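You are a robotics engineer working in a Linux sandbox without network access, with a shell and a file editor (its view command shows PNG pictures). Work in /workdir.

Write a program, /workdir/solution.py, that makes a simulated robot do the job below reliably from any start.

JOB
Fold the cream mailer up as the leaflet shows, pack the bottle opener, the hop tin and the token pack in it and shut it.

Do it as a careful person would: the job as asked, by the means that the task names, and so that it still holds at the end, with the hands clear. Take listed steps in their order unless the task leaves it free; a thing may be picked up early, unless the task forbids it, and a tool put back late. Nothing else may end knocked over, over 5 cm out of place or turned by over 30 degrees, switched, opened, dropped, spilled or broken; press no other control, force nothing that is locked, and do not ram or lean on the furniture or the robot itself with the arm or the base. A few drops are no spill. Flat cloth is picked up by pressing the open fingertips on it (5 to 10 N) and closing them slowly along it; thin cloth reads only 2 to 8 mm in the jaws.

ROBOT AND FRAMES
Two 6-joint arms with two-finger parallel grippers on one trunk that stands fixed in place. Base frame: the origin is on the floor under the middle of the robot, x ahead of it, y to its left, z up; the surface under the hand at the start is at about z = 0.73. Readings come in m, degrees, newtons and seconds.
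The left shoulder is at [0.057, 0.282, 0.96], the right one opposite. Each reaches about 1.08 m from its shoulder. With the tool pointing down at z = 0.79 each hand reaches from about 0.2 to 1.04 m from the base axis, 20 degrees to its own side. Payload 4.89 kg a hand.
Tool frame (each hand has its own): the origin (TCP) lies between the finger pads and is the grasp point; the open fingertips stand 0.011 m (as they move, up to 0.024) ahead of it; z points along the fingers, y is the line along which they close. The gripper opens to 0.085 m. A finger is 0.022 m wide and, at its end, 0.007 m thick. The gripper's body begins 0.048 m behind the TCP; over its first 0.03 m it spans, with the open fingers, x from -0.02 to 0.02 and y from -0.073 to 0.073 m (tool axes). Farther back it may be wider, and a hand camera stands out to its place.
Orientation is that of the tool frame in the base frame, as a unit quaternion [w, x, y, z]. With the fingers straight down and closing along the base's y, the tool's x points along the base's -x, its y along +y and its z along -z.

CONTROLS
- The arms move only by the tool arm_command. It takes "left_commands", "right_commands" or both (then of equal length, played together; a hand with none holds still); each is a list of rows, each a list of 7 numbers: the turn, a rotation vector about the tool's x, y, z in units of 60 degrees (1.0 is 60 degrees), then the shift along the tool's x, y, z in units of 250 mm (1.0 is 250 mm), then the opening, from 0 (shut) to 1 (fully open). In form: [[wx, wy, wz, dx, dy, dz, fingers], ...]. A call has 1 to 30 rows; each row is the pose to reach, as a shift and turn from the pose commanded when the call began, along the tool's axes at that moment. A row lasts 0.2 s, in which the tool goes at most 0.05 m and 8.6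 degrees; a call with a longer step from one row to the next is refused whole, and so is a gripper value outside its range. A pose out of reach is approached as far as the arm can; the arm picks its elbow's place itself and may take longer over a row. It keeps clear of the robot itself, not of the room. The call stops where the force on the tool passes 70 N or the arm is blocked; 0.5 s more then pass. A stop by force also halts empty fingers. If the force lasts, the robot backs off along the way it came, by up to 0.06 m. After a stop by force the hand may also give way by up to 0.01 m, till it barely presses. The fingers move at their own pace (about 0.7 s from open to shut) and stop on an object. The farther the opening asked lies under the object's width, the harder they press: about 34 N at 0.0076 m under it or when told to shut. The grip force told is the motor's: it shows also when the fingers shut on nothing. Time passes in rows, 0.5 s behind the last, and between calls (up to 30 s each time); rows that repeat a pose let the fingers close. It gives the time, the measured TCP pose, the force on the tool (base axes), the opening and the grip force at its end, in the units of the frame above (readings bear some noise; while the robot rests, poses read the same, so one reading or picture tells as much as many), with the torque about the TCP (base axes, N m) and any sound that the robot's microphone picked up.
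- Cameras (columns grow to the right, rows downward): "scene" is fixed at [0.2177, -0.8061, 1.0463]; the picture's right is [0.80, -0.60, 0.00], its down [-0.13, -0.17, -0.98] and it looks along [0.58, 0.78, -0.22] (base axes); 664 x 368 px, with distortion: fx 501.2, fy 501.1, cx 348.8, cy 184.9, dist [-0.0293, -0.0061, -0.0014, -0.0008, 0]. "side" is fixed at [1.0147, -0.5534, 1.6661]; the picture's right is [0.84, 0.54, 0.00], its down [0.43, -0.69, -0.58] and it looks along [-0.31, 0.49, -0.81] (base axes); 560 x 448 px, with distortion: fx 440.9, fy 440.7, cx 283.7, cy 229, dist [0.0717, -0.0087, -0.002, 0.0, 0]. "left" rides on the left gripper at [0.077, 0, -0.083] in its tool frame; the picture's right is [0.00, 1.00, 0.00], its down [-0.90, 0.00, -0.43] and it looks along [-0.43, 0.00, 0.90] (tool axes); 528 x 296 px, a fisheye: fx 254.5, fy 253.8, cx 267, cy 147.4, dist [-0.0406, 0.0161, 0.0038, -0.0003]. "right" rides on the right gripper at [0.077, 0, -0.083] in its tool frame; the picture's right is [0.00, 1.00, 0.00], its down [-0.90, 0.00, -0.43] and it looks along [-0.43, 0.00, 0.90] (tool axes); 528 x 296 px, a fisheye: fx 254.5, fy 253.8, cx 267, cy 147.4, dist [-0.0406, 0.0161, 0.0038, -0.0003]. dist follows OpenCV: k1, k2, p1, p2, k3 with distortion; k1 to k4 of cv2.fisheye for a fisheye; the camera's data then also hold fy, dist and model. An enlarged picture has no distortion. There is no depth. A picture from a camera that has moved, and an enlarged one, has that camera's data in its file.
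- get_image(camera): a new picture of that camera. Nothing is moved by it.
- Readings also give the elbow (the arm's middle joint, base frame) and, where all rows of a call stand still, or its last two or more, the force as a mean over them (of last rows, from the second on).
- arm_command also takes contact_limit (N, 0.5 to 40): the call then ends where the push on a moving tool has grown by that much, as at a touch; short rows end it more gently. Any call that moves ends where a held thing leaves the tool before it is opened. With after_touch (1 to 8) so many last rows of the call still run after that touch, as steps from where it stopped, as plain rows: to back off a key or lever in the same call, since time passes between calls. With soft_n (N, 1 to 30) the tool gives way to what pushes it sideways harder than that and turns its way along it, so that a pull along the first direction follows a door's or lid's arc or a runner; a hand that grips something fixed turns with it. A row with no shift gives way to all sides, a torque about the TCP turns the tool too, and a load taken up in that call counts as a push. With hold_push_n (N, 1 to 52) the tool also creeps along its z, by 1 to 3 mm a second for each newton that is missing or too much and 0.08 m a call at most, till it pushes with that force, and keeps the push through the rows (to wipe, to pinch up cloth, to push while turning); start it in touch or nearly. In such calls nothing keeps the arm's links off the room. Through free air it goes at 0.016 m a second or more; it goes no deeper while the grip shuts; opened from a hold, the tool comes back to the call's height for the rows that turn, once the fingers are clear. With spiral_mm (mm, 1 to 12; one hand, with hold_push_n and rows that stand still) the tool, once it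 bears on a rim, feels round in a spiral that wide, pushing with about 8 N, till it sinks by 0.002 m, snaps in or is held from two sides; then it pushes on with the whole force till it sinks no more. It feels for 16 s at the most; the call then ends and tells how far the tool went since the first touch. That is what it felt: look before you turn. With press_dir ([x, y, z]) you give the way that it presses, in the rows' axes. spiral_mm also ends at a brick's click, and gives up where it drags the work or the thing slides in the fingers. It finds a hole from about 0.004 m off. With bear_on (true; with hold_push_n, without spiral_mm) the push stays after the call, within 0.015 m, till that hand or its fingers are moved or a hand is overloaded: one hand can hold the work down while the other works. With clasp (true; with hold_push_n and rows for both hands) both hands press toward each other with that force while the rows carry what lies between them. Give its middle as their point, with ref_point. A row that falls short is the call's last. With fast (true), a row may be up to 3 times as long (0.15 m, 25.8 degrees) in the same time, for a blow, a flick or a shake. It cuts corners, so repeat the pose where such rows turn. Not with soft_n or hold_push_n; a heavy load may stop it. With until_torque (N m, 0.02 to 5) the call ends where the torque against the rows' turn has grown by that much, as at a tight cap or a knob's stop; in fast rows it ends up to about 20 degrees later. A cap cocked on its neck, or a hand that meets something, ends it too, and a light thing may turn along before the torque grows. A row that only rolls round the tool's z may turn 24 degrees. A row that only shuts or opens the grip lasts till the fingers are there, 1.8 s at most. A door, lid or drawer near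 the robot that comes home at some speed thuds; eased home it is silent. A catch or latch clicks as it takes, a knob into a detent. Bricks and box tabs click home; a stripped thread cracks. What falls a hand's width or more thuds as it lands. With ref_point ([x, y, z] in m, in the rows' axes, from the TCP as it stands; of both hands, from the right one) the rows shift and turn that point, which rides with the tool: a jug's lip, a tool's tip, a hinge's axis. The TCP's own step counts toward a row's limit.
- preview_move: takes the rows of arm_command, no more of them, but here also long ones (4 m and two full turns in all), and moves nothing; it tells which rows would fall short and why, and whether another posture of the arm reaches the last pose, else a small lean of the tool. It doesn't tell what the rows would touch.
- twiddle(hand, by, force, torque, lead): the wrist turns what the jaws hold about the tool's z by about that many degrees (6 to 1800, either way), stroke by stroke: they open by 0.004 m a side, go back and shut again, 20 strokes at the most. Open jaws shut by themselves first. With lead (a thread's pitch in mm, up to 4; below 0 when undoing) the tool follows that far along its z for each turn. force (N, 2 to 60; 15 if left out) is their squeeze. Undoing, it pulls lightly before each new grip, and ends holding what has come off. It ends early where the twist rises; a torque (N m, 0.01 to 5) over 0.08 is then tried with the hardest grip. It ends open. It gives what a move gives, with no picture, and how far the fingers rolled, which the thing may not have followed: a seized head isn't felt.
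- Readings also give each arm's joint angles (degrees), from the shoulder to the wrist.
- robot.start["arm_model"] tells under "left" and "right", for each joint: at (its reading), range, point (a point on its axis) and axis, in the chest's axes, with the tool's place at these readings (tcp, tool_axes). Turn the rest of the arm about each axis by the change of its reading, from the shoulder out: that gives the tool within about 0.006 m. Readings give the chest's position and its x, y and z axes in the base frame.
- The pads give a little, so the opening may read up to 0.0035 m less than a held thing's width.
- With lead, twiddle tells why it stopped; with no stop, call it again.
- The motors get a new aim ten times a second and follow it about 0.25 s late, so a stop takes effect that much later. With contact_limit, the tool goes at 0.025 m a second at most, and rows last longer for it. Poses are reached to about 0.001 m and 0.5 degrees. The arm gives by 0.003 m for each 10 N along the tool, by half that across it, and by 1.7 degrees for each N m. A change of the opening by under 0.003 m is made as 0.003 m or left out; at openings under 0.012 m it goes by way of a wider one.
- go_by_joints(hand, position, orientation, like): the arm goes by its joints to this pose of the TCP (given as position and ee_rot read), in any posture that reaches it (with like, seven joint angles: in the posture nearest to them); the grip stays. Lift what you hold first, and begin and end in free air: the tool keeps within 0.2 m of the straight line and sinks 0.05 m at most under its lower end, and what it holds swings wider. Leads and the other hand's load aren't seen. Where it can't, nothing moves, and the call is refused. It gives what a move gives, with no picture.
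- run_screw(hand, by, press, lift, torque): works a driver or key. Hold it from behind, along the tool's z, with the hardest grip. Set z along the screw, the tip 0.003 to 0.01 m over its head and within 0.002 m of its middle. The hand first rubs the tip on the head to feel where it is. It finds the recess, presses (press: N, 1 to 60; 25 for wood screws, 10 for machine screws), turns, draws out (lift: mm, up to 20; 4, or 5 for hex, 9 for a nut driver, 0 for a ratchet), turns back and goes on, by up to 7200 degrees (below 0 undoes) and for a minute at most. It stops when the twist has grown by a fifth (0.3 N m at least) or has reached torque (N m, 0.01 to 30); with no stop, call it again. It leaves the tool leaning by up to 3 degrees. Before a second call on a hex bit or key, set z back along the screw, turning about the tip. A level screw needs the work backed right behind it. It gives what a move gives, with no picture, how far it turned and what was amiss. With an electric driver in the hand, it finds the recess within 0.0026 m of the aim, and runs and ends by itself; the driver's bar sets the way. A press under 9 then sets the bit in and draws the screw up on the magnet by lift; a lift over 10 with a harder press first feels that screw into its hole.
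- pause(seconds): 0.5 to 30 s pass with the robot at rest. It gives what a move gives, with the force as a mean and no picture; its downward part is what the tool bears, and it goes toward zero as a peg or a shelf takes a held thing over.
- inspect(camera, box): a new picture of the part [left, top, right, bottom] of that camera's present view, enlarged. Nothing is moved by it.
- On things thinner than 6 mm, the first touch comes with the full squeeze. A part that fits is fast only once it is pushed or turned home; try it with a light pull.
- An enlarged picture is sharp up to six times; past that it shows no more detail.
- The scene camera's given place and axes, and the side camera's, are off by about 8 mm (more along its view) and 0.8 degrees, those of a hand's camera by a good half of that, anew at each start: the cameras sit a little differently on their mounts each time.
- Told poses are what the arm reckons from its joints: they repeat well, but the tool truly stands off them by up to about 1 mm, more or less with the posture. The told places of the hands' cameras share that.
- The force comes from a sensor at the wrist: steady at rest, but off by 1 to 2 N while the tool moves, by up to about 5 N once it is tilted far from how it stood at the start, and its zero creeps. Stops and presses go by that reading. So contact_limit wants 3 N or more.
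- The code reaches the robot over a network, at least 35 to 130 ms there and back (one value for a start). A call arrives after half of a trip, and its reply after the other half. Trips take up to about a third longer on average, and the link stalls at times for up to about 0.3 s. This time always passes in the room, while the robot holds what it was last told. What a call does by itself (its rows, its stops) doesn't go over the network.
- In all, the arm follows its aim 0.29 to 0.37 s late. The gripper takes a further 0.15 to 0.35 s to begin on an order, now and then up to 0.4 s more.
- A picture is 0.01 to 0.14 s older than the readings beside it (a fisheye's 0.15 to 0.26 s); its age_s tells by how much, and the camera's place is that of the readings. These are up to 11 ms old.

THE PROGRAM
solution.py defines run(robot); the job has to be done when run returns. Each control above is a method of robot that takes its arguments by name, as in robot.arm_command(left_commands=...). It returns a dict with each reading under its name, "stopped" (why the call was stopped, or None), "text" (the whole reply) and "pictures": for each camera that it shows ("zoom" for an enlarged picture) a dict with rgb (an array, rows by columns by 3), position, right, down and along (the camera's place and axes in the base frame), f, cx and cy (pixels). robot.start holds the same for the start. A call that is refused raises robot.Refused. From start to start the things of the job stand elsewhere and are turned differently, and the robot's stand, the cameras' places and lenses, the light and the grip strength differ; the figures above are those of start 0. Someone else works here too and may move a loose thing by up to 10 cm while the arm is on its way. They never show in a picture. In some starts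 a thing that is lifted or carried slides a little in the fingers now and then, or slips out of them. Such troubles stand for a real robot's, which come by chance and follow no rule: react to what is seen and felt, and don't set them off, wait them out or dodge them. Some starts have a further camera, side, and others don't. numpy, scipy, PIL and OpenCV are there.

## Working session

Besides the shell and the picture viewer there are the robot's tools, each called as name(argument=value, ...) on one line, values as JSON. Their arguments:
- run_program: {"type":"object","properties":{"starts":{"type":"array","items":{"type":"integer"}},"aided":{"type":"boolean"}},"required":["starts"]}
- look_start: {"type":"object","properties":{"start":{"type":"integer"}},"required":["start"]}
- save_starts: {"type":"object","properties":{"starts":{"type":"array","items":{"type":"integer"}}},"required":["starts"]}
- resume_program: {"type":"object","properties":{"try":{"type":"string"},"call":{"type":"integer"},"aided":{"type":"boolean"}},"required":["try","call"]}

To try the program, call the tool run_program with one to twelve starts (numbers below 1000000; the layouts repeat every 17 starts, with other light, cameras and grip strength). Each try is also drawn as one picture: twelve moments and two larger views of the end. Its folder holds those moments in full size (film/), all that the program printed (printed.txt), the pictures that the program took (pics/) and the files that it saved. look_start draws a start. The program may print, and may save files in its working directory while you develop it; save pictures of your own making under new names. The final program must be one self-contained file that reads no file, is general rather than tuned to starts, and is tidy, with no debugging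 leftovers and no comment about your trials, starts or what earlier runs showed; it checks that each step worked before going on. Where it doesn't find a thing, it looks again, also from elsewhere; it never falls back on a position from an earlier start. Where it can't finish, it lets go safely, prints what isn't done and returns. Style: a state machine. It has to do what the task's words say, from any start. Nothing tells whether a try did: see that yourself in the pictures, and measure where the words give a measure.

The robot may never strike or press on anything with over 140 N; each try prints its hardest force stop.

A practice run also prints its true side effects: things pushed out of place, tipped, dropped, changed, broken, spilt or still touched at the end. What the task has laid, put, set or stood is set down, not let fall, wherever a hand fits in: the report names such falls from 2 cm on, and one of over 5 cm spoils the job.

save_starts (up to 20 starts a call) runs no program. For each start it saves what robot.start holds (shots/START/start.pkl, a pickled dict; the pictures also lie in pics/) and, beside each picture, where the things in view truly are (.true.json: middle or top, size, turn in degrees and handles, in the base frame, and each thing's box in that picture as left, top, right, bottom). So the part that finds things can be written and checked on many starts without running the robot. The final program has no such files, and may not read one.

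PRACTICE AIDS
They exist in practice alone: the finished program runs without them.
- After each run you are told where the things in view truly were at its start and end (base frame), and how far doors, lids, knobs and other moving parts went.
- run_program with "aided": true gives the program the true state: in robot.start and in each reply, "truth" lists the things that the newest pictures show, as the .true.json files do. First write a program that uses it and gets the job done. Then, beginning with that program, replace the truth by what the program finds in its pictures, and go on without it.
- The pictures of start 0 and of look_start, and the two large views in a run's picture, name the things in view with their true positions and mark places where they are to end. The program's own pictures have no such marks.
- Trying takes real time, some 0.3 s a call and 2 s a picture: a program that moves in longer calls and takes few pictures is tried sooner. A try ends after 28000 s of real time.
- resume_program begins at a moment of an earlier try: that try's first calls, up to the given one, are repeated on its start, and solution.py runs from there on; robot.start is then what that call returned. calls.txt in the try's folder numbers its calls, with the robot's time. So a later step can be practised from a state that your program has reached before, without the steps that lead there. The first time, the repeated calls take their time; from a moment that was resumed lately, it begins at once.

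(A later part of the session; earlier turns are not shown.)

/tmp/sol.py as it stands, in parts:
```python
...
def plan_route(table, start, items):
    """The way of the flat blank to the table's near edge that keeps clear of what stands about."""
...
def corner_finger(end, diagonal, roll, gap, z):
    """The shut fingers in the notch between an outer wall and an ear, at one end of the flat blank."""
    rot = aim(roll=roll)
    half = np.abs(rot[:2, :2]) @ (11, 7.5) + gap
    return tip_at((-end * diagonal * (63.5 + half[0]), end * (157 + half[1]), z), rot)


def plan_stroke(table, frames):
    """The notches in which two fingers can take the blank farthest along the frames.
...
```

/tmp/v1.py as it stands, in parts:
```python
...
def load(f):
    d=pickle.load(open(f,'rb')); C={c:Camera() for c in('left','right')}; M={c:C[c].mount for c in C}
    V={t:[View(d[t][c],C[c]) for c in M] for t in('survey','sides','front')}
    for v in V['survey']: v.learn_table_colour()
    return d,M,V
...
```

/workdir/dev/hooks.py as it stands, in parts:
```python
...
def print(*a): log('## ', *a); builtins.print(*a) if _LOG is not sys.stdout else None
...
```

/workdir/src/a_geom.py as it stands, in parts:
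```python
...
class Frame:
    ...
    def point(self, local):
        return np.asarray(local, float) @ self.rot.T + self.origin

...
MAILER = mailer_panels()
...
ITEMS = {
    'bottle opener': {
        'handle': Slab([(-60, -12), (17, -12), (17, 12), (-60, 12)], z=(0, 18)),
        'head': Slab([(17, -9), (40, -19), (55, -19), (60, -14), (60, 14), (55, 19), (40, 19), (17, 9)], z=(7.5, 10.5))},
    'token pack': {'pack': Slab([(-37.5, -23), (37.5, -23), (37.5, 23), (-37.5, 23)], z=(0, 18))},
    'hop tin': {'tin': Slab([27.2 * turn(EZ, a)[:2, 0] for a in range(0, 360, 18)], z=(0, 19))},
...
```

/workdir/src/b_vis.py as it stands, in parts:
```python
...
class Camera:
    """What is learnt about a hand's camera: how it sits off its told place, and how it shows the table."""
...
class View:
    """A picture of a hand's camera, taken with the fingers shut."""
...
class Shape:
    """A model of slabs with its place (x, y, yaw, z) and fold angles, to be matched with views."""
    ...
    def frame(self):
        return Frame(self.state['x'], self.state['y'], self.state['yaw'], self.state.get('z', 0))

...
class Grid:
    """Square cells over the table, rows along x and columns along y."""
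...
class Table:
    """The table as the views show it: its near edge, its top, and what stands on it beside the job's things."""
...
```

```bash
cd /workdir && cat > dev/load.py <<'E'
"""exec(open('dev/load.py').read()): the sources plus helpers to load dumps"""
import glob,pickle,sys
exec(compile(''.join(open(f).read() for f in sorted(glob.glob('/workdir/src/*.py'))),'sol','exec'))
np.set_printoptions(precision=1,suppress=True,linewidth=200)
def load_state(f):
    d=pickle.load(open(f,'rb')); t=Table.__new__(Table); vars(t).update(d['table']); t.grid=Grid()
    return d,t,Shape(MAILER,d['mailer']),{k:Shape(ITEMS[k],v) for k,v in d['items'].items()}
def load_views(f):
    d=pickle.load(open(f,'rb')); V=[]
    for lens,mount,table in d['views']:
        c=Camera(); c.mount=mount; c.table=table; V.append(View(lens,c))
    return d,V
E
cat > /tmp/a.py <<'E'
exec(open('/workdir/dev/load.py').read())
for f,row in (('170/s061',15),('179/s026',20),('180/s040',7),('180/s051',6),('180/s062',3)):
    d,t,m,items=load_state('/workdir/runs/029_start'+f+'.pkl')
    r=plan_route(t,m.frame,items.values()); fr,dg,end,roll=plan_stroke(t,r)
    print(f,t.edge,len(fr),dg,end,roll,{k:(int(v.frame.x),int(v.frame.y)) for k,v in items.items()})
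    for k in range(max(0,row-4),min(len(fr),row+2)):
        print('   ',k,'%.0f %.0f %.0f'%(fr[k].x,fr[k].y,fr[k].yaw),[fr[k].point(corner_finger(end*h,dg,roll,1.5,0)[0])[:2] for h in (1,-1)])
E
python3 /tmp/a.py
```

```text
170/s061 500.0 20 -1 1 0 {'token pack': (734, -418), 'bottle opener': (867, 253), 'hop tin': (753, 426)}
    11 652 -57 29 [array([637.1, 125.1]), array([ 666.9, -238.9])]
    12 650 -52 23 [array([653.3, 130.7]), array([ 645.8, -234.4])]
    13 648 -47 18 [array([669.9, 134.6]), array([ 625.2, -227.8])]
    14 646 -41 12 [array([686.9, 136.8]), array([ 605.4, -219.1])]
    15 645 -36 6 [array([704. , 137.3]), array([ 586.6, -208.5])]
    16 645 -30 0 [array([721., 136.]), array([ 569., -196.])]
179/s026 350.0 24 -1 1 90 {'bottle opener': (906, 147), 'hop tin': (667, 354), 'token pack': (585, -356)}
    16 499 -27 23 [array([499.2, 157.6]), array([ 499.8, -211.1])]
    17 498 -21 17 [array([515.9, 162. ]), array([ 479.2, -204.9])]
    18 496 -16 12 [array([533. , 164.5]), array([ 459.3, -196.7])]
    19 495 -11 6 [array([550.2, 165.4]), array([ 440.3, -186.5])]
    20 495 -5 0 [array([567.5, 164.5]), array([ 422.5, -174.5])]
    21 478 -5 0 [array([550. , 164.5]), array([ 405. , -174.5])]
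180/s040 345.0 16 1 1 0 {'bottle opener': (636, 311), 'token pack': (595, -437), 'hop tin': (414, 368)}
    3 512 -46 -53 [array([598.1, 114.7]), array([ 425.4, -207. ])]
    4 507 -50 -47 [array([576.9, 119. ]), array([ 438. , -218.7])]
    5 504 -54 -41 [array([555.4, 121.2]), array([ 451.7, -228.9])]
    6 500 -58 -35 [array([533.7, 121.2]), array([ 466.4, -237.7])]
    7 497 -63 -29 [array([512.2, 118.9]), array([ 482., -245.])]
    8 495 -68 -23 [array([491. , 114.4]), array([ 498.1, -250.6])]
180/s051 345.0 13 1 1 0 {'bottle opener': (635, 311), 'token pack': (594, -437), 'hop tin': (413, 368)}
    2 502 -56 -39 [array([546.8, 121.5]), array([ 457.5, -232.6])]
    3 499 -60 -33 [array([526.3, 120.6]), array([ 471.6, -240.4])]
    4 496 -64 -28 [array([506.1, 117.9]), array([ 486.5, -246.8])]
    5 494 -69 -22 [array([486.2, 113.1]), array([ 501.9, -251.7])]
    6 492 -74 -17 [array([466.9, 106.5]), array([ 517.7, -255.1])]
    7 491 -79 -11 [array([448.3,  98.1]), array([ 533.7, -256.9])]
180/s062 345.0 11 1 1 0 {'bottle opener': (635, 310), 'token pack': (593, -438), 'hop tin': (413, 369)}
    0 492 -67 -30 [array([510.8, 114.6]), array([ 473.7, -248.7])]
    1 498 -62 -30 [array([516.1, 119.5]), array([ 479. , -243.8])]
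    2 495 -66 -25 [array([497.7, 116.1]), array([ 492.9, -249. ])]
    3 493 -71 -20 [array([479.7, 111.1]), array([ 507.1, -253. ])]
    4 492 -76 -15 [array([462.2, 104.6]), array([ 521.7, -255.7])]
```

View /workdir/runs/029_start180/film.png

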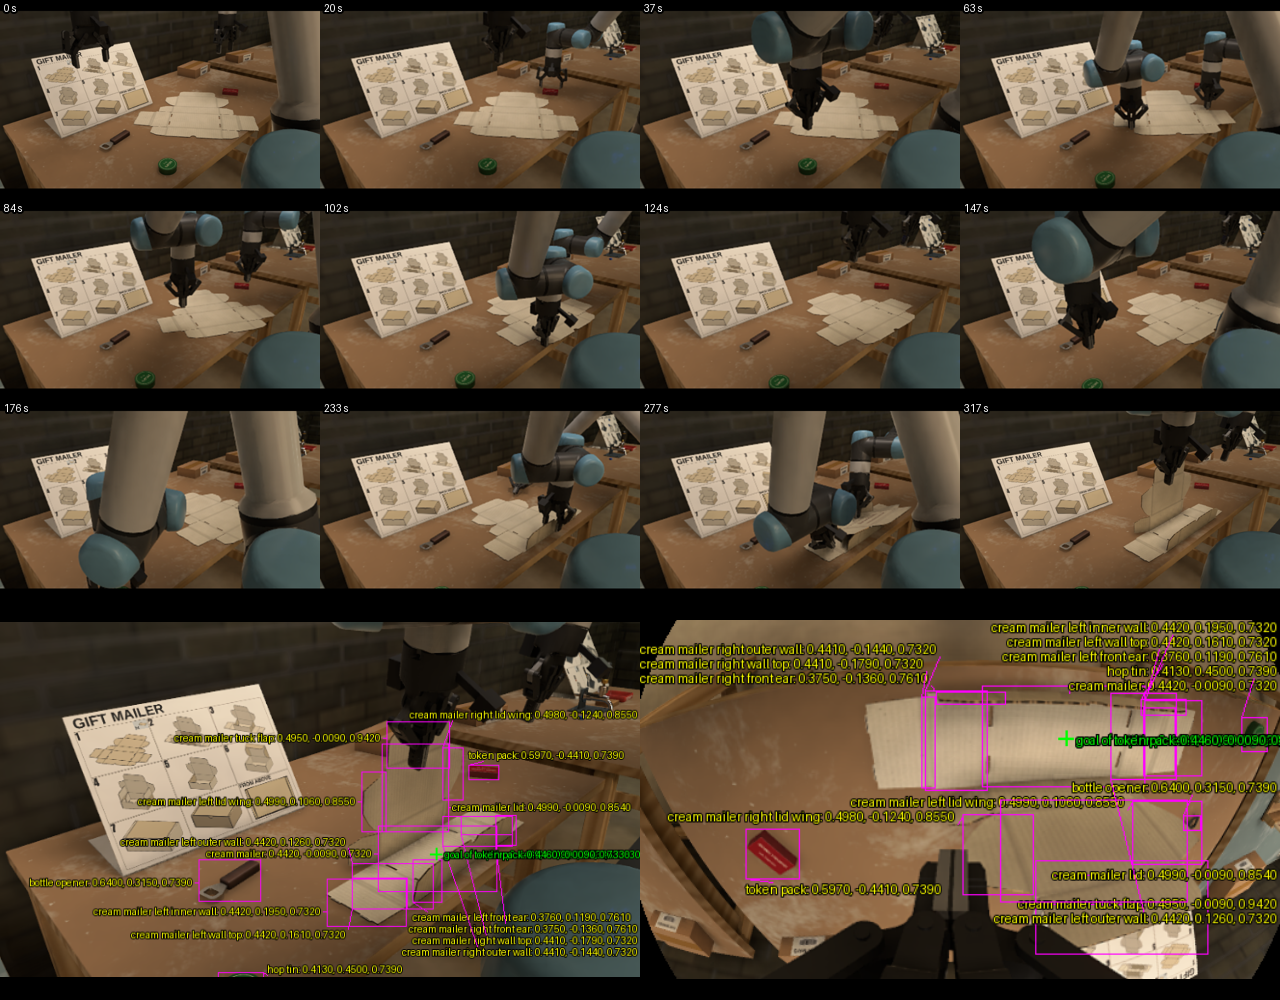

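```bash
cd /workdir && grep -n -i -A16 "def cage" dev/*.py | head -50; sed -n 95,158p dev/sim.py
```

```text
dev/steps.py:4:def cage(g,a,b):
dev/steps.py-5-    def pose(B,s,gap,z): return B(tool((-s*(74.5+gap),s*(164.5+gap),z),DOWN))
dev/steps.py-6-    g.go({s:[pose(a,s,4,60),pose(a,s,4,6)] for s in HAND})
dev/steps.py-7-    g.go({s:[pose(a,s,4,0),pose(a,s,0.5,0)] for s in HAND},step=8); rep(g,'caged')
dev/steps.py-8-    n=int(max(np.hypot(b.x-a.x,b.y-a.y)/25,abs(b.yaw-a.yaw)/6))+1
dev/steps.py-9-    mid=[Box(a.x+(b.x-a.x)*k/n,a.y+(b.y-a.y)*k/n,a.yaw+(b.yaw-a.yaw)*k/n) for k in range(1,n+1)]
dev/steps.py-10-    g.go({s:[pose(m,s,0.5,0) for m in mid]+[pose(b,s,0.5,0)] for s in HAND}); rep(g,'moved')
dev/steps.py-11-    g.go({s:[pose(b,s,3,1),pose(b,s,3,60)] for s in HAND}); rep(g,'up')
dev/steps.py-12-def hold(x,y,R,z=0): return touch((x,y,3+z),EZ,R)
dev/steps.py-13-def ramp(P,R,s=20):
dev/steps.py-14-    """the narrow side of the shut fingers (tool -x) carries point P, s mm above the tip"""
dev/steps.py-15-    return tool(P,R,0,(-11,0,-s))
dev/steps.py-16-def front_wall(g,b):
dev/steps.py-17-    RH=ori(0,-28); RP=ori(20,10); Y=-30; RC=ori(22,20)
dev/steps.py-18-    edge=lambda th: at({'F':th},'F',-124.5,Y,0)
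dev/steps.py-19-    g.go({1:[b(hold(18,10,RH,60)),b(hold(18,10,RH,3))],-1:[b(shift(ramp(edge(0),RP),(-25,0,90))),b(shift(ramp(edge(0),RP),(-10,0,0)))]})
dev/steps.py-20-    g.bear(1,22); rep(g,'hold')
--
dev/steps_old.py:2:def cage(g,a,b):
dev/steps_old.py-3-    def pose(B,s,gap,z): return B(tool((-s*(74.5+gap),s*(164.5+gap),z),DOWN))
dev/steps_old.py-4-    g.go({s:[pose(a,s,4,60),pose(a,s,4,6)] for s in HAND})
dev/steps_old.py-5-    g.go({s:[pose(a,s,4,0),pose(a,s,0.5,0)] for s in HAND},step=8); rep(g,'caged')
dev/steps_old.py-6-    n=int(max(np.hypot(b.x-a.x,b.y-a.y)/25,abs(b.yaw-a.yaw)/6))+1
dev/steps_old.py-7-    mid=[Box(a.x+(b.x-a.x)*k/n,a.y+(b.y-a.y)*k/n,a.yaw+(b.yaw-a.yaw)*k/n) for k in range(1,n+1)]
dev/steps_old.py-8-    g.go({s:[pose(m,s,0.5,0) for m in mid]+[pose(b,s,0.5,0)] for s in HAND}); rep(g,'moved')
dev/steps_old.py-9-    g.go({s:[pose(b,s,3,1),pose(b,s,3,60)] for s in HAND}); rep(g,'up')
dev/steps_old.py-10-def hold(x,y,R,z=0): return touch((x,y,3+z),EZ,R)
dev/steps_old.py-11-def ramp(P,R,s=20):
dev/steps_old.py-12-    """the narrow side of the shut fingers (tool -x) carries point P, s mm above the tip"""
dev/steps_old.py-13-    return tool(P,R,0,(-11,0,-s))
dev/steps_old.py-14-def front_wall(g,b):
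dev/steps_old.py-15-    RH=ori(0,-28); RP=ori(20,10); Y=-30
dev/steps_old.py-16-    edge=lambda th: at({'F':th},'F',-124.5,Y,0)
dev/steps_old.py-17-    g.go({1:[b(hold(8,10,RH,60)),b(hold(8,10,RH,3))],-1:[b(shift(ramp(edge(0),RP),(-25,0,90))),b(shift(ramp(edge(0),RP),(-10,0,0)))]})
dev/steps_old.py-18-    g.bear(1,20); rep(g,'hold')
def ik(h,p,R,q=None):
    if q is None: q=[AM[h]['at'][j] for j in J]
    p0,R0,_,_=fk(h,q); z0,z1=R0[:,2],R[:,2]; S=Rot.from_rotvec(unit(np.cross(z0,z1)+1e-9)*np.arccos(np.clip(z0@z1,-1,1))); tw=Rot.from_matrix((S.as_matrix()@R0).T@R).as_rotvec()
    for s in np.linspace(0,1,7)[1:]: q,ok=ik1(h,p0+(p-p0)*s,Rot.from_rotvec(S.as_rotvec()*s).as_matrix()@R0@Rot.from_rotvec(tw*s).as_matrix(),q)
    q[5]=(q[5]+180)%360-180
    return q,ok
def armpts(h,q):
    p,R,P,A=fk(h,q); w2=p-R[:,2]*242; el=P[2]; s=1 if h=='left' else -1; lat=A[1]*s
    segs=[(P[1],el-lat*131,55),(el-lat*131,el+lat*10,58),(el,P[3],42),(P[3]+lat*40,P[4],40),(P[4]-A[4]*np.sign(A[4]@(w2-P[4]))*25,w2,40),(w2-R[:,2]*25,w2+R[:,2]*60,40)]
    return np.vstack([np.c_[np.linspace(a,b,int(np.linalg.norm(b-a)/15)+2),np.full(int(np.linalg.norm(b-a)/15)+2,r)] for a,b,r in segs])
def tcp(P,R,w=0,loc=(0,0,0)): return np.array(P,float)-R@(np.array(loc,float)+[0,0,tipz(w)])
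def check(A,org=(640,0,730),near=12,quiet=False,**H):
    """H: left=(p,R,w) in box frame"""
    org=np.array(org,float); G={}; S={}; out=[]
    for h,(p,R,w) in H.items():
        P,lab=gripper(w); G[h]=P@R.T+p; q,ok=ik(h,p+org,R); S[h]=armpts(h,q); S[h][:,:3]-=org
        txt=[]
        for nm,k in(('pad',lab=='pad'),('',lab!='pad')):
            D=pandist(G[h][k],A); txt+=['%s/%s %.1f'%(lab[k][i],n,d) for n,(d,i) in D.items() if d<near]
        i=G[h][:,2].argmin(); za=(S[h][:,2]-S[h][:,3]).min()
        out.append('%s q%s%s low %s %.0f arm %.0f | %s'%(h[0],np.round(q).astype(int),'' if ok else ' NOIK',lab[i],G[h][i,2],za,', '.join(txt)))
    if len(H)==2:
        d,i=cKDTree(G['left']).query(G['right']); k=d.argmin(); a,b=S['left'],S['right']
        aa=(np.linalg.norm(a[:,None,:3]-b[None,:,:3],axis=-1)-a[:,None,3]-b[None,:,3]).min()
        ag=min((cKDTree(G[g]).query(S[s][:,:3])[0]-S[s][:,3]).min() for g,s in(('left','right'),('right','left')))
        out.append('HH %.0f (%s-%s) AA %.0f AG %.0f'%(d[k],gripper(H['left'][2])[1][i[k]],gripper(H['right'][2])[1][k],aa,ag))
    if not quiet: print('  '+'\n  '.join(out))
    return G,S
def draw(A,G,S,views=((0,89.9),(0,0),(90,0),(35,30)),sc=0.8,size=400,c=(0,0,100)):
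    ims=[]
    for az,el in views:
        f=rz(az)@rv(EY,el)@EX; r=unit(np.cross(f,EZ)); d=np.cross(f,r); im=np.full((size,size,3),255,np.uint8)
        pr=lambda P:(np.c_[(P-c)@r,(P-c)@d]*sc+size/2).astype(int)
        for h in S:
            for u,s in zip(pr(S[h][:,:3]),S[h][:,3]): cv2.circle(im,tuple(map(int,u)),int(s*sc),(235,225,225) if h=='left' else (225,225,235),-1)
        for h in G:
            u=pr(G[h]); k=((u>=0)&(u<size)).all(1); im[u[k,1],u[k,0]]=(200,80,0) if h=='left' else (0,60,200)
        for n,(R,t) in frames(A).items():
            P=np.c_[PAN[n]['poly'],np.full(len(PAN[n]['poly']),1.5)]@R.T+t; cv2.polylines(im,[pr(P)],True,(0,120,0),1,cv2.LINE_AA)
        cv2.rectangle(im,(0,0),(size-1,size-1),(0,0,0)); ims.append(im)
    return np.hstack(ims)
def T(tx=0,ty=0,roll=0): return rv(EX,ty+1e-9)@rv(EY,-tx+1e-9)@DOWN@rv(EZ,roll+1e-9)
def padpts(w=0): 
    return np.array([[x,y,tipz(w)] for x in(-11,11) for y in(-w/2-7.5,w/2+7.5)])
def touch(P,n,R,w=0):
    """TCP so that the tip lies on the plane through P with normal n (tip centre over P)"""
    n=unit(n); p=tcp(P,R,w); d=((padpts(w)@R.T+p-P)@n).min(); return p-d*n
def push(A,pan,x,y,R,w=0):
    Rp,t=frames(A)[pan]; return (touch(Rp@np.array([x,y,0.])+t,-Rp[:,2],R,w),R,w)
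def hold(x,y,R,w=0): return (touch(np.array([x,y,3.]),EZ,R,w),R,w)
_c={}; exec(open('/workdir/dev/core.py').read()+open('/workdir/dev/steps.py').read(),_c)
globals().update({k:v for k,v in _c.items() if k not in('draw','check','frames','ik','fk','unit','rv','rz','J','T','_c','__builtins__')})
def lerp(a,b,k):
    w=Rot.from_matrix(a[1].T@b[1]).as_rotvec(); return (a[0]+(b[0]-a[0])*k,a[1]@Rot.from_rotvec(w*k).as_matrix(),a[2]+(b[2]-a[2])*k)
def sweep(A,path,n=4,near=15,skip=()):
    """min distance of gripper to every panel along a path; A: dict or list of dicts"""
    best={}; low=1e9
    for i in range(len(path)-1):
        for k in np.linspace(0,1,n+1):
            p,R,w=lerp(path[i],path[i+1],k); P,lab=gripper(w); G=P@R.T+p; low=min(low,G[:,2].min())
            a=A if isinstance(A,dict) else {q:A[i].get(q,0)*(1-k)+A[i+1].get(q,0)*k for q in set(A[i])|set(A[i+1])}
            for nm,(d,j) in pandist(G,a).items():
                if nm not in skip and d<best.get(nm,(near,))[0]: best[nm]=(d,lab[j],i+k)
    print('  low %.0f | '%low+', '.join('%s/%s %.1f@%.1f'%(l,nm,d,i) for nm,(d,l,i) in best.items()))
```

```bash
cd /workdir && for s in 183 185 186; do echo "#### $s"; grep -E "roll_side_wall|straighten|pinch|hold_box" runs/029_start$s/log.txt | cut -c1-190 | sed -n '9,75p' | grep -vE "hold_box|pinch"; done | head -150
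```

```text
#### 183
=== 84 roll_side_wall (1,)
88 t202 straighten_back_wall:1239 | B=89 | 564,5,2,0 t0 | L2,0,1 R0,0,0 o0.0/2.7 
89 t204 straighten_back_wall:1240 |  | 564,4,2,0 t0 | L2,0,2 R0,0,0 o0.0/2.7 
90 t205 roll_side_wall:1205 |  | 564,4,2,0 t0 | L1,0,2 R0,0,0 o0.0/2.7 
91 t206 roll_side_wall:1206 | F=77 B=88 oR=4 | 564,4,18,0 t7 | L2,0,2 R0,0,0 o0.0/2.7 
92 t208 roll_side_wall:1207 |  | 564,4,18,0 t7 | L1,0,2 R0,0,0 o0.0/2.7 
93 t209 roll_side_wall:1208 | F=89 oL=10 tL=6 iL=5 oR=1 | 565,4,1,0 t0 | L1,1,0 R-1,-1,2 o0.0/3.1 
94 t211 roll_side_wall:1209 | eFL=90 eBL=90 oL=90 tL=14 iL=12 | 564,4,2,0 t0 | L2,2,2 R0,-1,1 o0.0/2.7 
95 t214 roll_side_wall:1211 | B=84 tL=87 iL=27 | 565,4,1,0 t0 | L0,0,3 R0,0,1 o60.5/3.1 
96 t215 roll_side_wall:1216 | tL=90 iL=44 | 564,5,1,0 t0 | L-1,0,2 R0,1,1 o46.9/2.7 
97 t217 roll_side_wall:1216 | tL=92 iL=58 | 564,5,1,0 t0 | L0,0,1 R0,0,1 o36.0/3.1 
98 t218 roll_side_wall:1216 | iL=70 | 564,6,1,1 t0 | L0,-3,2 R0,3,1 o25.2/3.1 
99 t220 roll_side_wall:1216 | tL=73 iL=100 | 564,7,1,1 t0 | L-3,-7,7 R1,8,-1 o16.0/3.1 
100 t222 roll_side_wall:1220 | tL=71 iL=109 | 564,6,1,0 t0 | L-2,-2,8 R0,4,0 o9.5/3.1 
101 t223 roll_side_wall:1222 | tL=80 iL=100 | 564,6,1,0 t0 | L-4,-2,15 R0,4,0 o9.5/3.1 
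102 t224 roll_side_wall:1222 | B=87 | 564,6,1,0 t0 | L-1,-1,19 R0,4,0 o9.2/3.1 click, click
103 t225 roll_side_wall:1226 |  | 564,6,2,1 t0 | L2,-2,2 R-1,2,2 o9.5/3.1 
104 t227 roll_side_wall:1227 | iL=99 | 564,5,2,0 t0 | L0,0,0 R0,0,0 o30.3/2.7 
105 t229 roll_side_wall:1229 |  | 564,5,2,0 t0 | L0,0,1 R-1,0,3 o0.0/2.7 
106 t230 roll_side_wall:1230 |  | 564,5,2,0 t0 | L-3,0,12 R0,1,0 o0.0/2.7 
107 t232 roll_side_wall:1231 |  | 564,5,2,0 t0 | L0,0,0 R0,0,0 o0.0/2.7 
=== 112 roll_side_wall (-1,)
116 t248 roll_side_wall:1205 |  | 566,6,2,0 t1 | L0,0,0 R2,0,-1 o2.7/0.0 
117 t249 roll_side_wall:1206 |  | 566,6,15,0 t7 | L0,0,0 R2,0,0 o2.7/0.0 
118 t250 roll_side_wall:1207 |  | 566,6,15,0 t7 | L0,0,0 R2,0,-1 o2.7/0.0 
119 t252 roll_side_wall:1208 | oR=11 tR=6 iR=5 | 566,5,3,0 t0 | L0,1,0 R2,0,-1 o2.7/0.0 
120 t254 roll_side_wall:1209 | eFR=90 eBR=90 oR=90 tR=18 iR=13 | 566,6,2,0 t0 | L-1,2,0 R3,-3,0 o3.1/0.0 
121 t257 roll_side_wall:1211 | tR=99 | 566,5,2,0 t0 | L0,0,0 R0,0,1 o2.7/59.8 
122 t258 roll_side_wall:1216 | iR=32 | 566,6,1,0 t0 | L-1,2,1 R0,0,2 o2.7/47.3 
123 t259 roll_side_wall:1216 | iR=46 | 566,6,1,0 t0 | L-1,2,0 R0,-2,4 o2.7/36.7 
124 t260 roll_side_wall:1216 | iR=60 | 566,5,1,0 t0 | L0,1,0 R0,0,0 o2.7/27.2 stopped in row 2 (right hand): the held thing left the tool; the commanded pose is now the measured one
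125 t261 roll_side_wall:1216 |  | 566,5,2,0 t0 | L0,0,0 R-2,0,5 o2.7/26.9 
126 t263 roll_side_wall:1216 | tR=82 iR=85 | 567,3,1,0 t0 | L1,-5,0 R-4,5,11 o2.7/20.4 
127 t264 roll_side_wall:1220 |  | 567,3,1,0 t0 | L1,-5,0 R-4,4,11 o2.7/20.1 
128 t265 roll_side_wall:1222 |  | 567,3,1,0 t0 | L1,-5,-1 R-5,2,21 o2.7/20.1 
129 t266 roll_side_wall:1222 | iR=87 | 567,3,1,0 t0 | L1,-5,-1 R-5,2,25 o2.7/20.4 
##  roll_side_wall [-1]: the tabs did not click home
=== 135 roll_side_wall (-1,)
139 t285 roll_side_wall:1205 |  | 567,7,3,0 t1 | L0,0,0 R1,0,0 o2.7/0.0 
140 t287 roll_side_wall:1206 |  | 567,8,16,0 t7 | L0,0,0 R2,0,-1 o2.7/0.0 
141 t288 roll_side_wall:1207 |  | 567,8,16,0 t7 | L0,0,0 R2,0,-1 o2.7/0.0 
142 t289 roll_side_wall:1208 |  | 567,6,2,0 t0 | L0,0,0 R2,0,-1 o2.7/0.0 
143 t292 roll_side_wall:1209 |  | 567,6,2,0 t0 | L0,0,0 R2,0,-1 o2.7/0.0 
144 t294 roll_side_wall:1211 | oR=84 tR=59 iR=63 | 567,7,2,0 t0 | L0,1,0 R0,0,1 o2.7/60.5 
145 t296 roll_side_wall:1216 | oR=90 tR=66 iR=71 | 567,7,2,0 t0 | L0,1,0 R0,-1,1 o2.7/46.9 
146 t298 roll_side_wall:1216 | tR=72 iR=79 | 567,7,2,0 t0 | L0,3,0 R0,-2,1 o2.7/36.0 
147 t299 roll_side_wall:1216 | tR=80 iR=85 | 567,7,2,0 t0 | L0,2,0 R0,-1,0 o2.7/24.5 
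148 t301 roll_side_wall:1216 | tR=71 iR=103 | 567,6,1,0 t0 | L0,-1,0 R0,3,2 o2.7/15.0 
149 t302 roll_side_wall:1220 | iR=108 | 567,7,2,0 t0 | L-1,3,1 R-1,-2,2 o2.7/9.2 
150 t303 roll_side_wall:1222 |  | 567,7,2,0 t0 | L0,3,0 R-4,-3,13 o2.7/9.2 
151 t304 roll_side_wall:1222 | tR=76 iR=104 | 567,7,2,0 t0 | L0,3,0 R-7,-4,22 o2.7/9.2 
##  roll_side_wall [-1]: the tabs did not click home
=== 157 roll_side_wall (-1,)
161 t322 roll_side_wall:1205 |  | 567,7,3,0 t1 | L-1,0,1 R2,0,0 o2.7/0.0 
162 t323 roll_side_wall:1206 |  | 567,8,16,0 t7 | L0,0,0 R2,0,0 o2.7/0.0 
#### 185
=== 120 roll_side_wall (1,)
124 t242 straighten_back_wall:1239 | B=91 | 569,-6,2,0 t0 | L0,0,1 R0,0,0 o0.0/2.8 
125 t244 straighten_back_wall:1240 | B=89 | 569,-6,2,0 t0 | L0,0,1 R0,0,0 o0.0/2.8 
126 t245 roll_side_wall:1205 |  | 569,-6,2,0 t0 | L0,1,0 R0,-1,0 o0.0/2.8 
127 t246 roll_side_wall:1206 | F=76 B=87 oR=4 | 568,-8,19,0 t7 | L0,0,0 R0,0,0 o0.0/2.8 
128 t247 roll_side_wall:1207 |  | 569,-8,19,0 t7 | L0,1,1 R0,0,0 o0.0/2.8 
129 t249 roll_side_wall:1208 | F=88 oL=10 tL=6 iL=5 oR=1 | 569,-7,2,0 t0 | L0,1,0 R0,-1,0 o0.0/2.8 
130 t251 roll_side_wall:1209 | eFL=90 eBL=90 oL=90 tL=16 iL=13 | 569,-6,2,0 t0 | L0,3,1 R-1,-2,1 o0.0/2.8 
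131 t254 roll_side_wall:1211 | B=84 tL=90 iL=23 | 569,-7,2,0 t0 | L0,0,4 R0,0,2 o60.4/2.8 
132 t255 roll_side_wall:1216 | tL=94 iL=40 | 569,-6,2,0 t0 | L0,-1,3 R0,1,0 o46.4/2.8 
133 t256 roll_side_wall:1216 | tL=96 iL=53 | 569,-6,2,0 t0 | L0,-1,2 R0,1,0 o35.6/2.8 
134 t258 roll_side_wall:1216 | B=86 iL=64 | 569,-6,2,0 t0 | L0,-3,5 R0,3,1 o25.6/2.8 
135 t259 roll_side_wall:1216 | tL=69 iL=110 | 569,-6,1,0 t0 | L-1,0,11 R0,3,1 o10.4/2.8 
136 t261 roll_side_wall:1220 | tL=75 iL=105 | 569,-6,2,0 t0 | L-1,0,8 R0,0,0 o9.2/2.8 
137 t262 roll_side_wall:1222 |  | 569,-6,2,0 t0 | L-3,0,19 R1,1,-1 o9.2/2.8 
138 t263 roll_side_wall:1222 |  | 569,-6,2,0 t0 | L-5,2,29 R2,1,-1 o9.2/2.8 
##  roll_side_wall [1]: the tabs did not click home
=== 144 roll_side_wall (1,)
148 t282 straighten_back_wall:1239 | B=90 tL=79 wL=2 | 571,-7,2,0 t0 | L0,1,1 R0,0,0 o0.0/2.8 
149 t283 straighten_back_wall:1240 | iL=100 | 572,-7,2,0 t0 | L-1,0,1 R0,0,0 o0.0/2.8 
150 t284 roll_side_wall:1205 |  | 571,-6,2,0 t0 | L0,0,1 R0,0,0 o0.0/2.8 
151 t286 roll_side_wall:1206 | F=84 | 571,-8,26,0 t7 | L-1,0,1 R0,0,0 o0.0/2.8 
152 t287 roll_side_wall:1207 |  | 570,-8,26,0 t7 | L0,0,0 R0,0,0 o0.0/2.8 
153 t288 roll_side_wall:1208 | F=88 | 572,-7,2,0 t0 | L0,1,1 R0,0,0 o0.0/2.8 
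154 t291 roll_side_wall:1209 |  | 572,-7,2,0 t0 | L0,0,1 R0,0,0 o0.0/2.8 
155 t293 roll_side_wall:1211 |  | 572,-7,2,0 t0 | L0,0,1 R0,0,0 o60.4/2.8 
156 t295 roll_side_wall:1216 |  | 572,-7,2,0 t0 | L0,-1,0 R0,0,0 o46.4/2.8 
157 t296 roll_side_wall:1216 |  | 572,-7,2,0 t0 | L0,0,0 R0,0,0 o36.4/2.8 
158 t298 roll_side_wall:1216 |  | 572,-7,2,0 t0 | L0,0,1 R0,0,0 o24.4/2.8 
159 t299 roll_side_wall:1216 | tL=80 iL=99 | 572,-6,2,0 t0 | L0,-1,1 R0,0,0 o10.4/2.8 click, click
160 t300 roll_side_wall:1220 |  | 572,-7,2,0 t0 | L0,0,1 R0,0,0 o9.2/2.8 
161 t301 roll_side_wall:1222 |  | 572,-7,2,0 t0 | L-3,0,12 R1,0,-1 o9.2/2.8 
162 t302 roll_side_wall:1222 |  | 572,-7,2,0 t0 | L-5,1,19 R1,0,0 o9.2/2.8 
163 t303 roll_side_wall:1226 |  | 572,-7,2,0 t0 | L-1,0,5 R0,0,0 o9.2/2.8 
164 t305 roll_side_wall:1227 |  | 572,-7,2,0 t0 | L0,-1,1 R0,0,0 o30.0/2.8 
165 t307 roll_side_wall:1229 |  | 572,-7,2,0 t0 | L0,0,1 R0,0,0 o0.0/2.8 
166 t308 roll_side_wall:1230 |  | 572,-7,2,0 t0 | L-2,0,13 R0,0,0 o0.0/2.8 
167 t310 roll_side_wall:1231 |  | 571,-7,2,0 t0 | L0,-1,1 R0,0,0 o0.0/2.8 
=== 172 roll_side_wall (-1,)
176 t326 roll_side_wall:1205 |  | 572,-7,2,0 t1 | L0,0,1 R-1,-2,1 o2.8/0.0 
177 t327 roll_side_wall:1206 |  | 573,-6,15,0 t7 | L0,0,0 R0,-2,1 o2.8/0.0 
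178 t328 roll_side_wall:1207 |  | 572,-6,15,0 t7 | L0,0,0 R0,-2,1 o2.8/0.0 
179 t330 roll_side_wall:1208 | oR=10 tR=6 iR=5 | 572,-7,2,0 t0 | L0,1,1 R-1,-3,1 o2.8/0.0 
180 t332 roll_side_wall:1209 | eFR=90 eBR=90 oR=90 tR=18 iR=13 | 573,-6,2,0 t0 | L0,2,1 R0,-4,1 o2.8/0.0 
181 t335 roll_side_wall:1211 | tR=100 | 573,-7,2,0 t0 | L0,-1,1 R0,0,2 o2.8/60.0 
182 t336 roll_side_wall:1216 | B=88 iR=33 | 572,-7,2,0 t0 | L0,-1,0 R0,0,2 o2.8/46.4 
183 t337 roll_side_wall:1216 | iR=50 | 572,-7,2,0 t0 | L0,0,0 R0,0,2 o2.8/34.8 stopped in row 2 (right hand): the held thing left the tool; the commanded pose is now the measured one
184 t338 roll_side_wall:1216 |  | 572,-7,2,0 t0 | L-1,0,0 R1,-1,0 o2.8/35.2 
185 t339 roll_side_wall:1216 | iR=62 | 572,-7,1,0 t0 | L0,0,1 R0,0,4 o2.8/25.6 
186 t341 roll_side_wall:1216 | tR=75 iR=97 | 573,-8,2,0 t0 | L0,-3,0 R-2,0,12 o2.8/16.4 
187 t342 roll_side_wall:1220 | tR=78 iR=103 | 573,-7,2,0 t0 | L0,0,1 R0,-1,10 o2.8/9.2 
188 t343 roll_side_wall:1222 |  | 573,-7,2,0 t0 | L0,0,2 R-1,-2,21 o2.8/9.2 
189 t344 roll_side_wall:1222 |  | 573,-7,2,0 t0 | L0,0,1 R-4,-3,30 o2.8/9.2 
##  roll_side_wall [-1]: the tabs did not click home
=== 195 roll_side_wall (-1,)
#### 186
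=== 113 roll_side_wall (1,)
117 t246 straighten_back_wall:1239 | B=90 | 615,10,2,0 t0 | L1,0,0 R0,0,0 o0.0/2.7 
118 t247 straighten_back_wall:1240 |  | 615,10,2,0 t0 | L0,-1,1 R0,0,0 o0.0/2.7 
119 t248 roll_side_wall:1205 |  | 615,10,2,0 t0 | L1,-1,1 R0,0,0 o0.0/2.7 
120 t250 roll_side_wall:1206 | F=77 B=88 oR=3 | 615,9,18,0 t7 | L1,-1,1 R0,0,0 o0.0/2.7 
121 t251 roll_side_wall:1207 |  | 615,10,18,0 t7 | L1,0,1 R0,0,0 o0.0/2.7 
122 t252 roll_side_wall:1208 | F=89 oL=10 tL=6 iL=5 oR=1 | 616,10,2,0 t0 | L1,0,1 R0,-1,0 o0.0/3.2 
123 t255 roll_side_wall:1209 | eFL=90 eBL=90 oL=90 tL=17 iL=13 | 616,9,2,0 t0 | L0,1,0 R0,-2,0 o0.0/2.7 
124 t258 roll_side_wall:1211 | B=85 tL=96 iL=17 | 616,10,1,0 t0 | L0,0,3 R0,0,0 o60.0/3.2 
125 t259 roll_side_wall:1216 | tL=98 iL=35 | 616,10,2,0 t0 | L0,0,2 R0,0,0 o46.4/2.7 
126 t261 roll_side_wall:1216 | iL=49 | 616,10,2,0 t0 | L0,-1,1 R0,1,0 o36.9/2.7 
127 t263 roll_side_wall:1216 | iL=63 | 616,11,2,0 t0 | L-2,-2,3 R1,3,-1 o25.6/2.7 
128 t264 roll_side_wall:1216 | tL=82 iL=86 | 616,13,1,0 t0 | L-3,-7,9 R2,7,-1 o20.0/3.2 
129 t265 roll_side_wall:1220 | tL=72 iL=109 | 616,10,2,0 t0 | L-1,0,10 R0,1,0 o9.2/2.7 
130 t266 roll_side_wall:1222 | tL=79 iL=101 | 616,10,2,0 t0 | L-2,1,18 R1,1,0 o9.6/2.7 
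131 t268 roll_side_wall:1222 | B=87 tL=81 iL=100 | 616,10,2,0 t0 | L-4,1,23 R1,1,-1 o9.2/2.7 click, click
132 t269 roll_side_wall:1226 |  | 616,10,2,0 t0 | L0,0,10 R1,1,0 o9.2/2.7 
133 t270 roll_side_wall:1227 |  | 615,10,2,0 t0 | L0,0,0 R0,0,0 o30.4/2.7 
134 t273 roll_side_wall:1229 |  | 615,10,2,0 t0 | L0,0,0 R0,0,0 o0.0/2.7 
135 t274 roll_side_wall:1230 | tL=83 iL=96 | 615,10,2,0 t0 | L-2,0,12 R0,0,0 o0.0/2.7 
136 t276 roll_side_wall:1231 |  | 615,10,2,0 t0 | L0,0,0 R0,0,1 o0.0/2.7 
=== 141 roll_side_wall (-1,)
145 t293 roll_side_wall:1205 |  | 616,10,2,0 t1 | L0,0,0 R0,0,1 o2.7/0.0 
146 t294 roll_side_wall:1206 |  | 617,12,15,0 t7 | L0,0,0 R0,0,1 o2.7/0.0 
147 t296 roll_side_wall:1207 |  | 617,12,15,0 t7 | L0,0,0 R0,0,1 o2.7/0.0 
148 t297 roll_side_wall:1208 | oR=10 tR=6 iR=5 | 616,11,2,0 t0 | L0,1,0 R0,-1,1 o2.7/0.0 
149 t299 roll_side_wall:1209 | eFR=90 eBR=90 oR=90 tR=16 iR=13 | 617,11,2,1 t0 | L0,3,0 R0,-3,1 o3.2/0.0 
150 t302 roll_side_wall:1211 | tR=99 | 617,11,2,0 t0 | L1,0,0 R0,0,2 o2.7/60.4 
151 t303 roll_side_wall:1216 | iR=34 | 616,10,2,0 t0 | L0,0,0 R-1,0,2 o2.7/46.7 
152 t304 roll_side_wall:1216 | iR=49 | 616,10,2,0 t0 | L0,0,0 R0,1,2 o3.2/36.0 
153 t306 roll_side_wall:1216 | iR=63 | 616,9,2,0 t0 | L0,-3,0 R-1,2,5 o3.2/25.6 
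154 t308 roll_side_wall:1216 | tR=74 iR=98 | 616,8,2,0 t0 | L1,-7,-2 R0,6,7 o3.2/15.9 
155 t310 roll_side_wall:1220 | tR=72 iR=108 | 616,10,2,0 t0 | L0,-4,-1 R0,1,10 o2.7/9.2 
156 t311 roll_side_wall:1222 | tR=81 iR=100 | 616,10,2,0 t0 | L1,-4,-1 R-5,0,17 o2.7/9.2 click, click
157 t313 roll_side_wall:1222 |  | 616,10,2,0 t0 | L1,-4,-1 R-3,1,19 o2.7/9.2 
158 t314 roll_side_wall:1226 |  | 616,10,2,0 t0 | L0,-3,0 R0,2,7 o2.7/9.2 
159 t316 roll_side_wall:1227 |  | 616,11,2,0 t0 | L0,0,0 R0,0,0 o2.7/30.4 
```

```bash
cd /workdir && for s in 170 183 185; do echo "#### $s"; grep -E "click|=== .*roll|retreat.*[ti][LR]=|look.*[ti][LR]=|END" runs/029_start$s/log.txt | cut -c1-170 | grep -v "did not click"; done; sed -n '/=== 195/,/=== 239/p' runs/029_start170/log.txt | grep -E ":12(1[1-9]|2)|retreat|look" | cut -c1-150
```

```text
#### 170
=== 166 roll_side_wall (1,)
185 t352 roll_side_wall:1222 | tL=81 iL=99 | 616,-2,2,0 t0 | L-2,2,27 R0,-3,0 o9.1/2.8 click, click
=== 195 roll_side_wall (-1,)
212 t399 retreat:1024 | tR=74 iR=106 | 616,0,1,0 t0 | L0,0,0 R-5,-5,27 o16.8/9.1 
213 t401 retreat:1024 | tR=77 iR=102 | 616,0,1,0 t0 | L0,0,0 R0,0,0 o16.8/23.1 
=== 217 roll_side_wall (-1,)
226 t426 roll_side_wall:1211 | tR=80 iR=99 | 615,0,2,0 t0 | L0,0,0 R0,0,0 o2.8/59.8 click, click
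=== 239 roll_side_wall (-1,)
=== 261 roll_side_wall (-1,)
END F=89 B=89 lid=0 flap=0 eFL=90 eBL=90 oL=90 tL=92 iL=87 wL=1 eFR=90 eBR=90 oR=90 tR=82 iR=97 wR=0
#### 183
=== 84 roll_side_wall (1,)
102 t224 roll_side_wall:1222 | B=87 | 564,6,1,0 t0 | L-1,-1,19 R0,4,0 o9.2/3.1 click, click
=== 112 roll_side_wall (-1,)
130 t268 retreat:1024 | tR=80 | 567,3,1,0 t0 | L0,0,0 R-4,2,24 o16.7/20.4 
131 t270 retreat:1024 | tR=70 iR=106 | 567,6,1,0 t0 | L-1,1,0 R0,0,0 o16.7/34.7 
=== 135 roll_side_wall (-1,)
152 t305 retreat:1024 | tR=78 iR=102 | 567,7,2,0 t0 | L0,0,0 R-6,-3,21 o16.7/9.2 
153 t307 retreat:1024 | iR=100 | 567,7,1,0 t0 | L0,0,0 R0,0,0 o16.7/23.1 
=== 157 roll_side_wall (-1,)
166 t331 roll_side_wall:1211 | tR=80 | 567,7,2,0 t0 | L0,1,0 R0,0,0 o2.7/59.8 click, click
=== 194 roll_side_wall (-1,)
END F=90 B=89 lid=0 flap=0 eFL=90 eBL=90 oL=90 tL=81 iL=99 wL=1 eFR=90 eBR=90 oR=90 tR=80 iR=99 wR=0
#### 185
=== 120 roll_side_wall (1,)
139 t264 retreat:1024 | tL=77 iL=102 | 569,-6,2,0 t0 | L0,0,1 R0,0,0 o23.2/2.8 
=== 144 roll_side_wall (1,)
159 t299 roll_side_wall:1216 | tL=80 iL=99 | 572,-6,2,0 t0 | L0,-1,1 R0,0,0 o10.4/2.8 click, click
=== 172 roll_side_wall (-1,)
191 t347 retreat:1024 | iR=101 | 573,-7,1,0 t0 | L0,-1,1 R0,0,0 o16.8/23.2 
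=== 195 roll_side_wall (-1,)
203 t369 roll_side_wall:1209 |  | 573,-7,2,0 t0 | L0,0,0 R0,-1,1 o2.8/0.0 click, click
=== 217 roll_side_wall (-1,)
=== 239 roll_side_wall (-1,)
END F=89 B=90 lid=0 flap=0 eFL=90 eBL=90 oL=90 tL=81 iL=98 wL=1 eFR=90 eBR=90 oR=90 tR=84 iR=95 wR=0
204 t387 roll_side_wall:1211 | tR=99 | 616,-1,2,0 t0 | L0,0,1 R-1,0,2 o2.8/59.8 
205 t388 roll_side_wall:1216 | iR=33 | 616,0,2,0 t0 | L-1,0,2 R0,0,3 o2.8/46.5 
206 t390 roll_side_wall:1216 | iR=50 | 615,0,2,0 t0 | L-1,2,0 R0,-2,0 o2.8/34.3 
207 t392 roll_side_wall:1216 | iR=63 | 616,-1,1,0 t0 | L0,1,0 R0,0,5 o2.8/25.9 
208 t394 roll_side_wall:1216 | tR=70 iR=104 | 616,-1,2,0 t0 | L0,-1,0 R-1,-1,9 o2.8/13.6 
209 t396 roll_side_wall:1220 | iR=109 | 616,0,2,0 t0 | L-1,2,0 R0,-3,9 o2.8/9.1 
210 t397 roll_side_wall:1222 |  | 616,0,2,0 t0 | L0,2,0 R-2,-4,18 o2.8/9.1 
211 t398 roll_side_wall:1222 | tR=72 | 616,0,2,0 t0 | L0,2,0 R-5,-5,27 o2.8/9.1 
212 t399 retreat:1024 | tR=74 iR=106 | 616,0,1,0 t0 | L0,0,0 R-5,-5,27 o16.8/9.1 
213 t401 retreat:1024 | tR=77 iR=102 | 616,0,1,0 t0 | L0,0,0 R0,0,0 o16.8/23.1 
214 t402 retreat:1033 |  | 616,0,1,0 t0 | L0,0,0 R0,0,0 o16.8/23.1 
215 t406 look:981 |  | 616,0,1,0 t0 | L0,1,0 R0,0,0 o0.0/0.0 
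226 t426 roll_side_wall:1211 | tR=80 iR=99 | 615,0,2,0 t0 | L0,0,0 R0,0,0 o2.8/59.8 click, click
227 t428 roll_side_wall:1216 | B=89 | 615,1,2,0 t0 | L0,2,1 R0,-1,1 o2.8/46.5 
228 t429 roll_side_wall:1216 |  | 615,1,2,0 t0 | L0,2,1 R0,-1,1 o2.8/36.7 
229 t431 roll_side_wall:1216 |  | 615,0,2,0 t0 | L0,1,1 R0,0,0 o2.8/23.4 
230 t433 roll_side_wall:1216 |  | 615,1,2,0 t0 | L0,2,0 R0,0,0 o2.8/10.9 
231 t435 roll_side_wall:1220 |  | 615,1,2,0 t0 | L-1,3,1 R0,-2,0 o2.8/9.1 
232 t436 roll_side_wall:1222 |  | 615,1,2,0 t0 | L-1,2,3 R-1,-1,8 o2.8/9.1 
233 t437 roll_side_wall:1222 |  | 615,1,1,0 t0 | L0,3,2 R-1,-4,17 o2.8/9.1 
234 t438 retreat:1024 |  | 615,1,1,0 t0 | L0,0,0 R-2,-3,16 o16.8/9.1 
235 t441 retreat:1024 |  | 615,2,1,0 t0 | L0,0,0 R0,0,0 o16.8/23.1 
236 t442 retreat:1033 |  | 615,2,1,0 t0 | L0,0,0 R0,0,0 o16.8/23.1 
237 t446 look:981 |  | 615,2,1,0 t0 | L0,1,-1 R0,0,0 o0.0/0.0 
```

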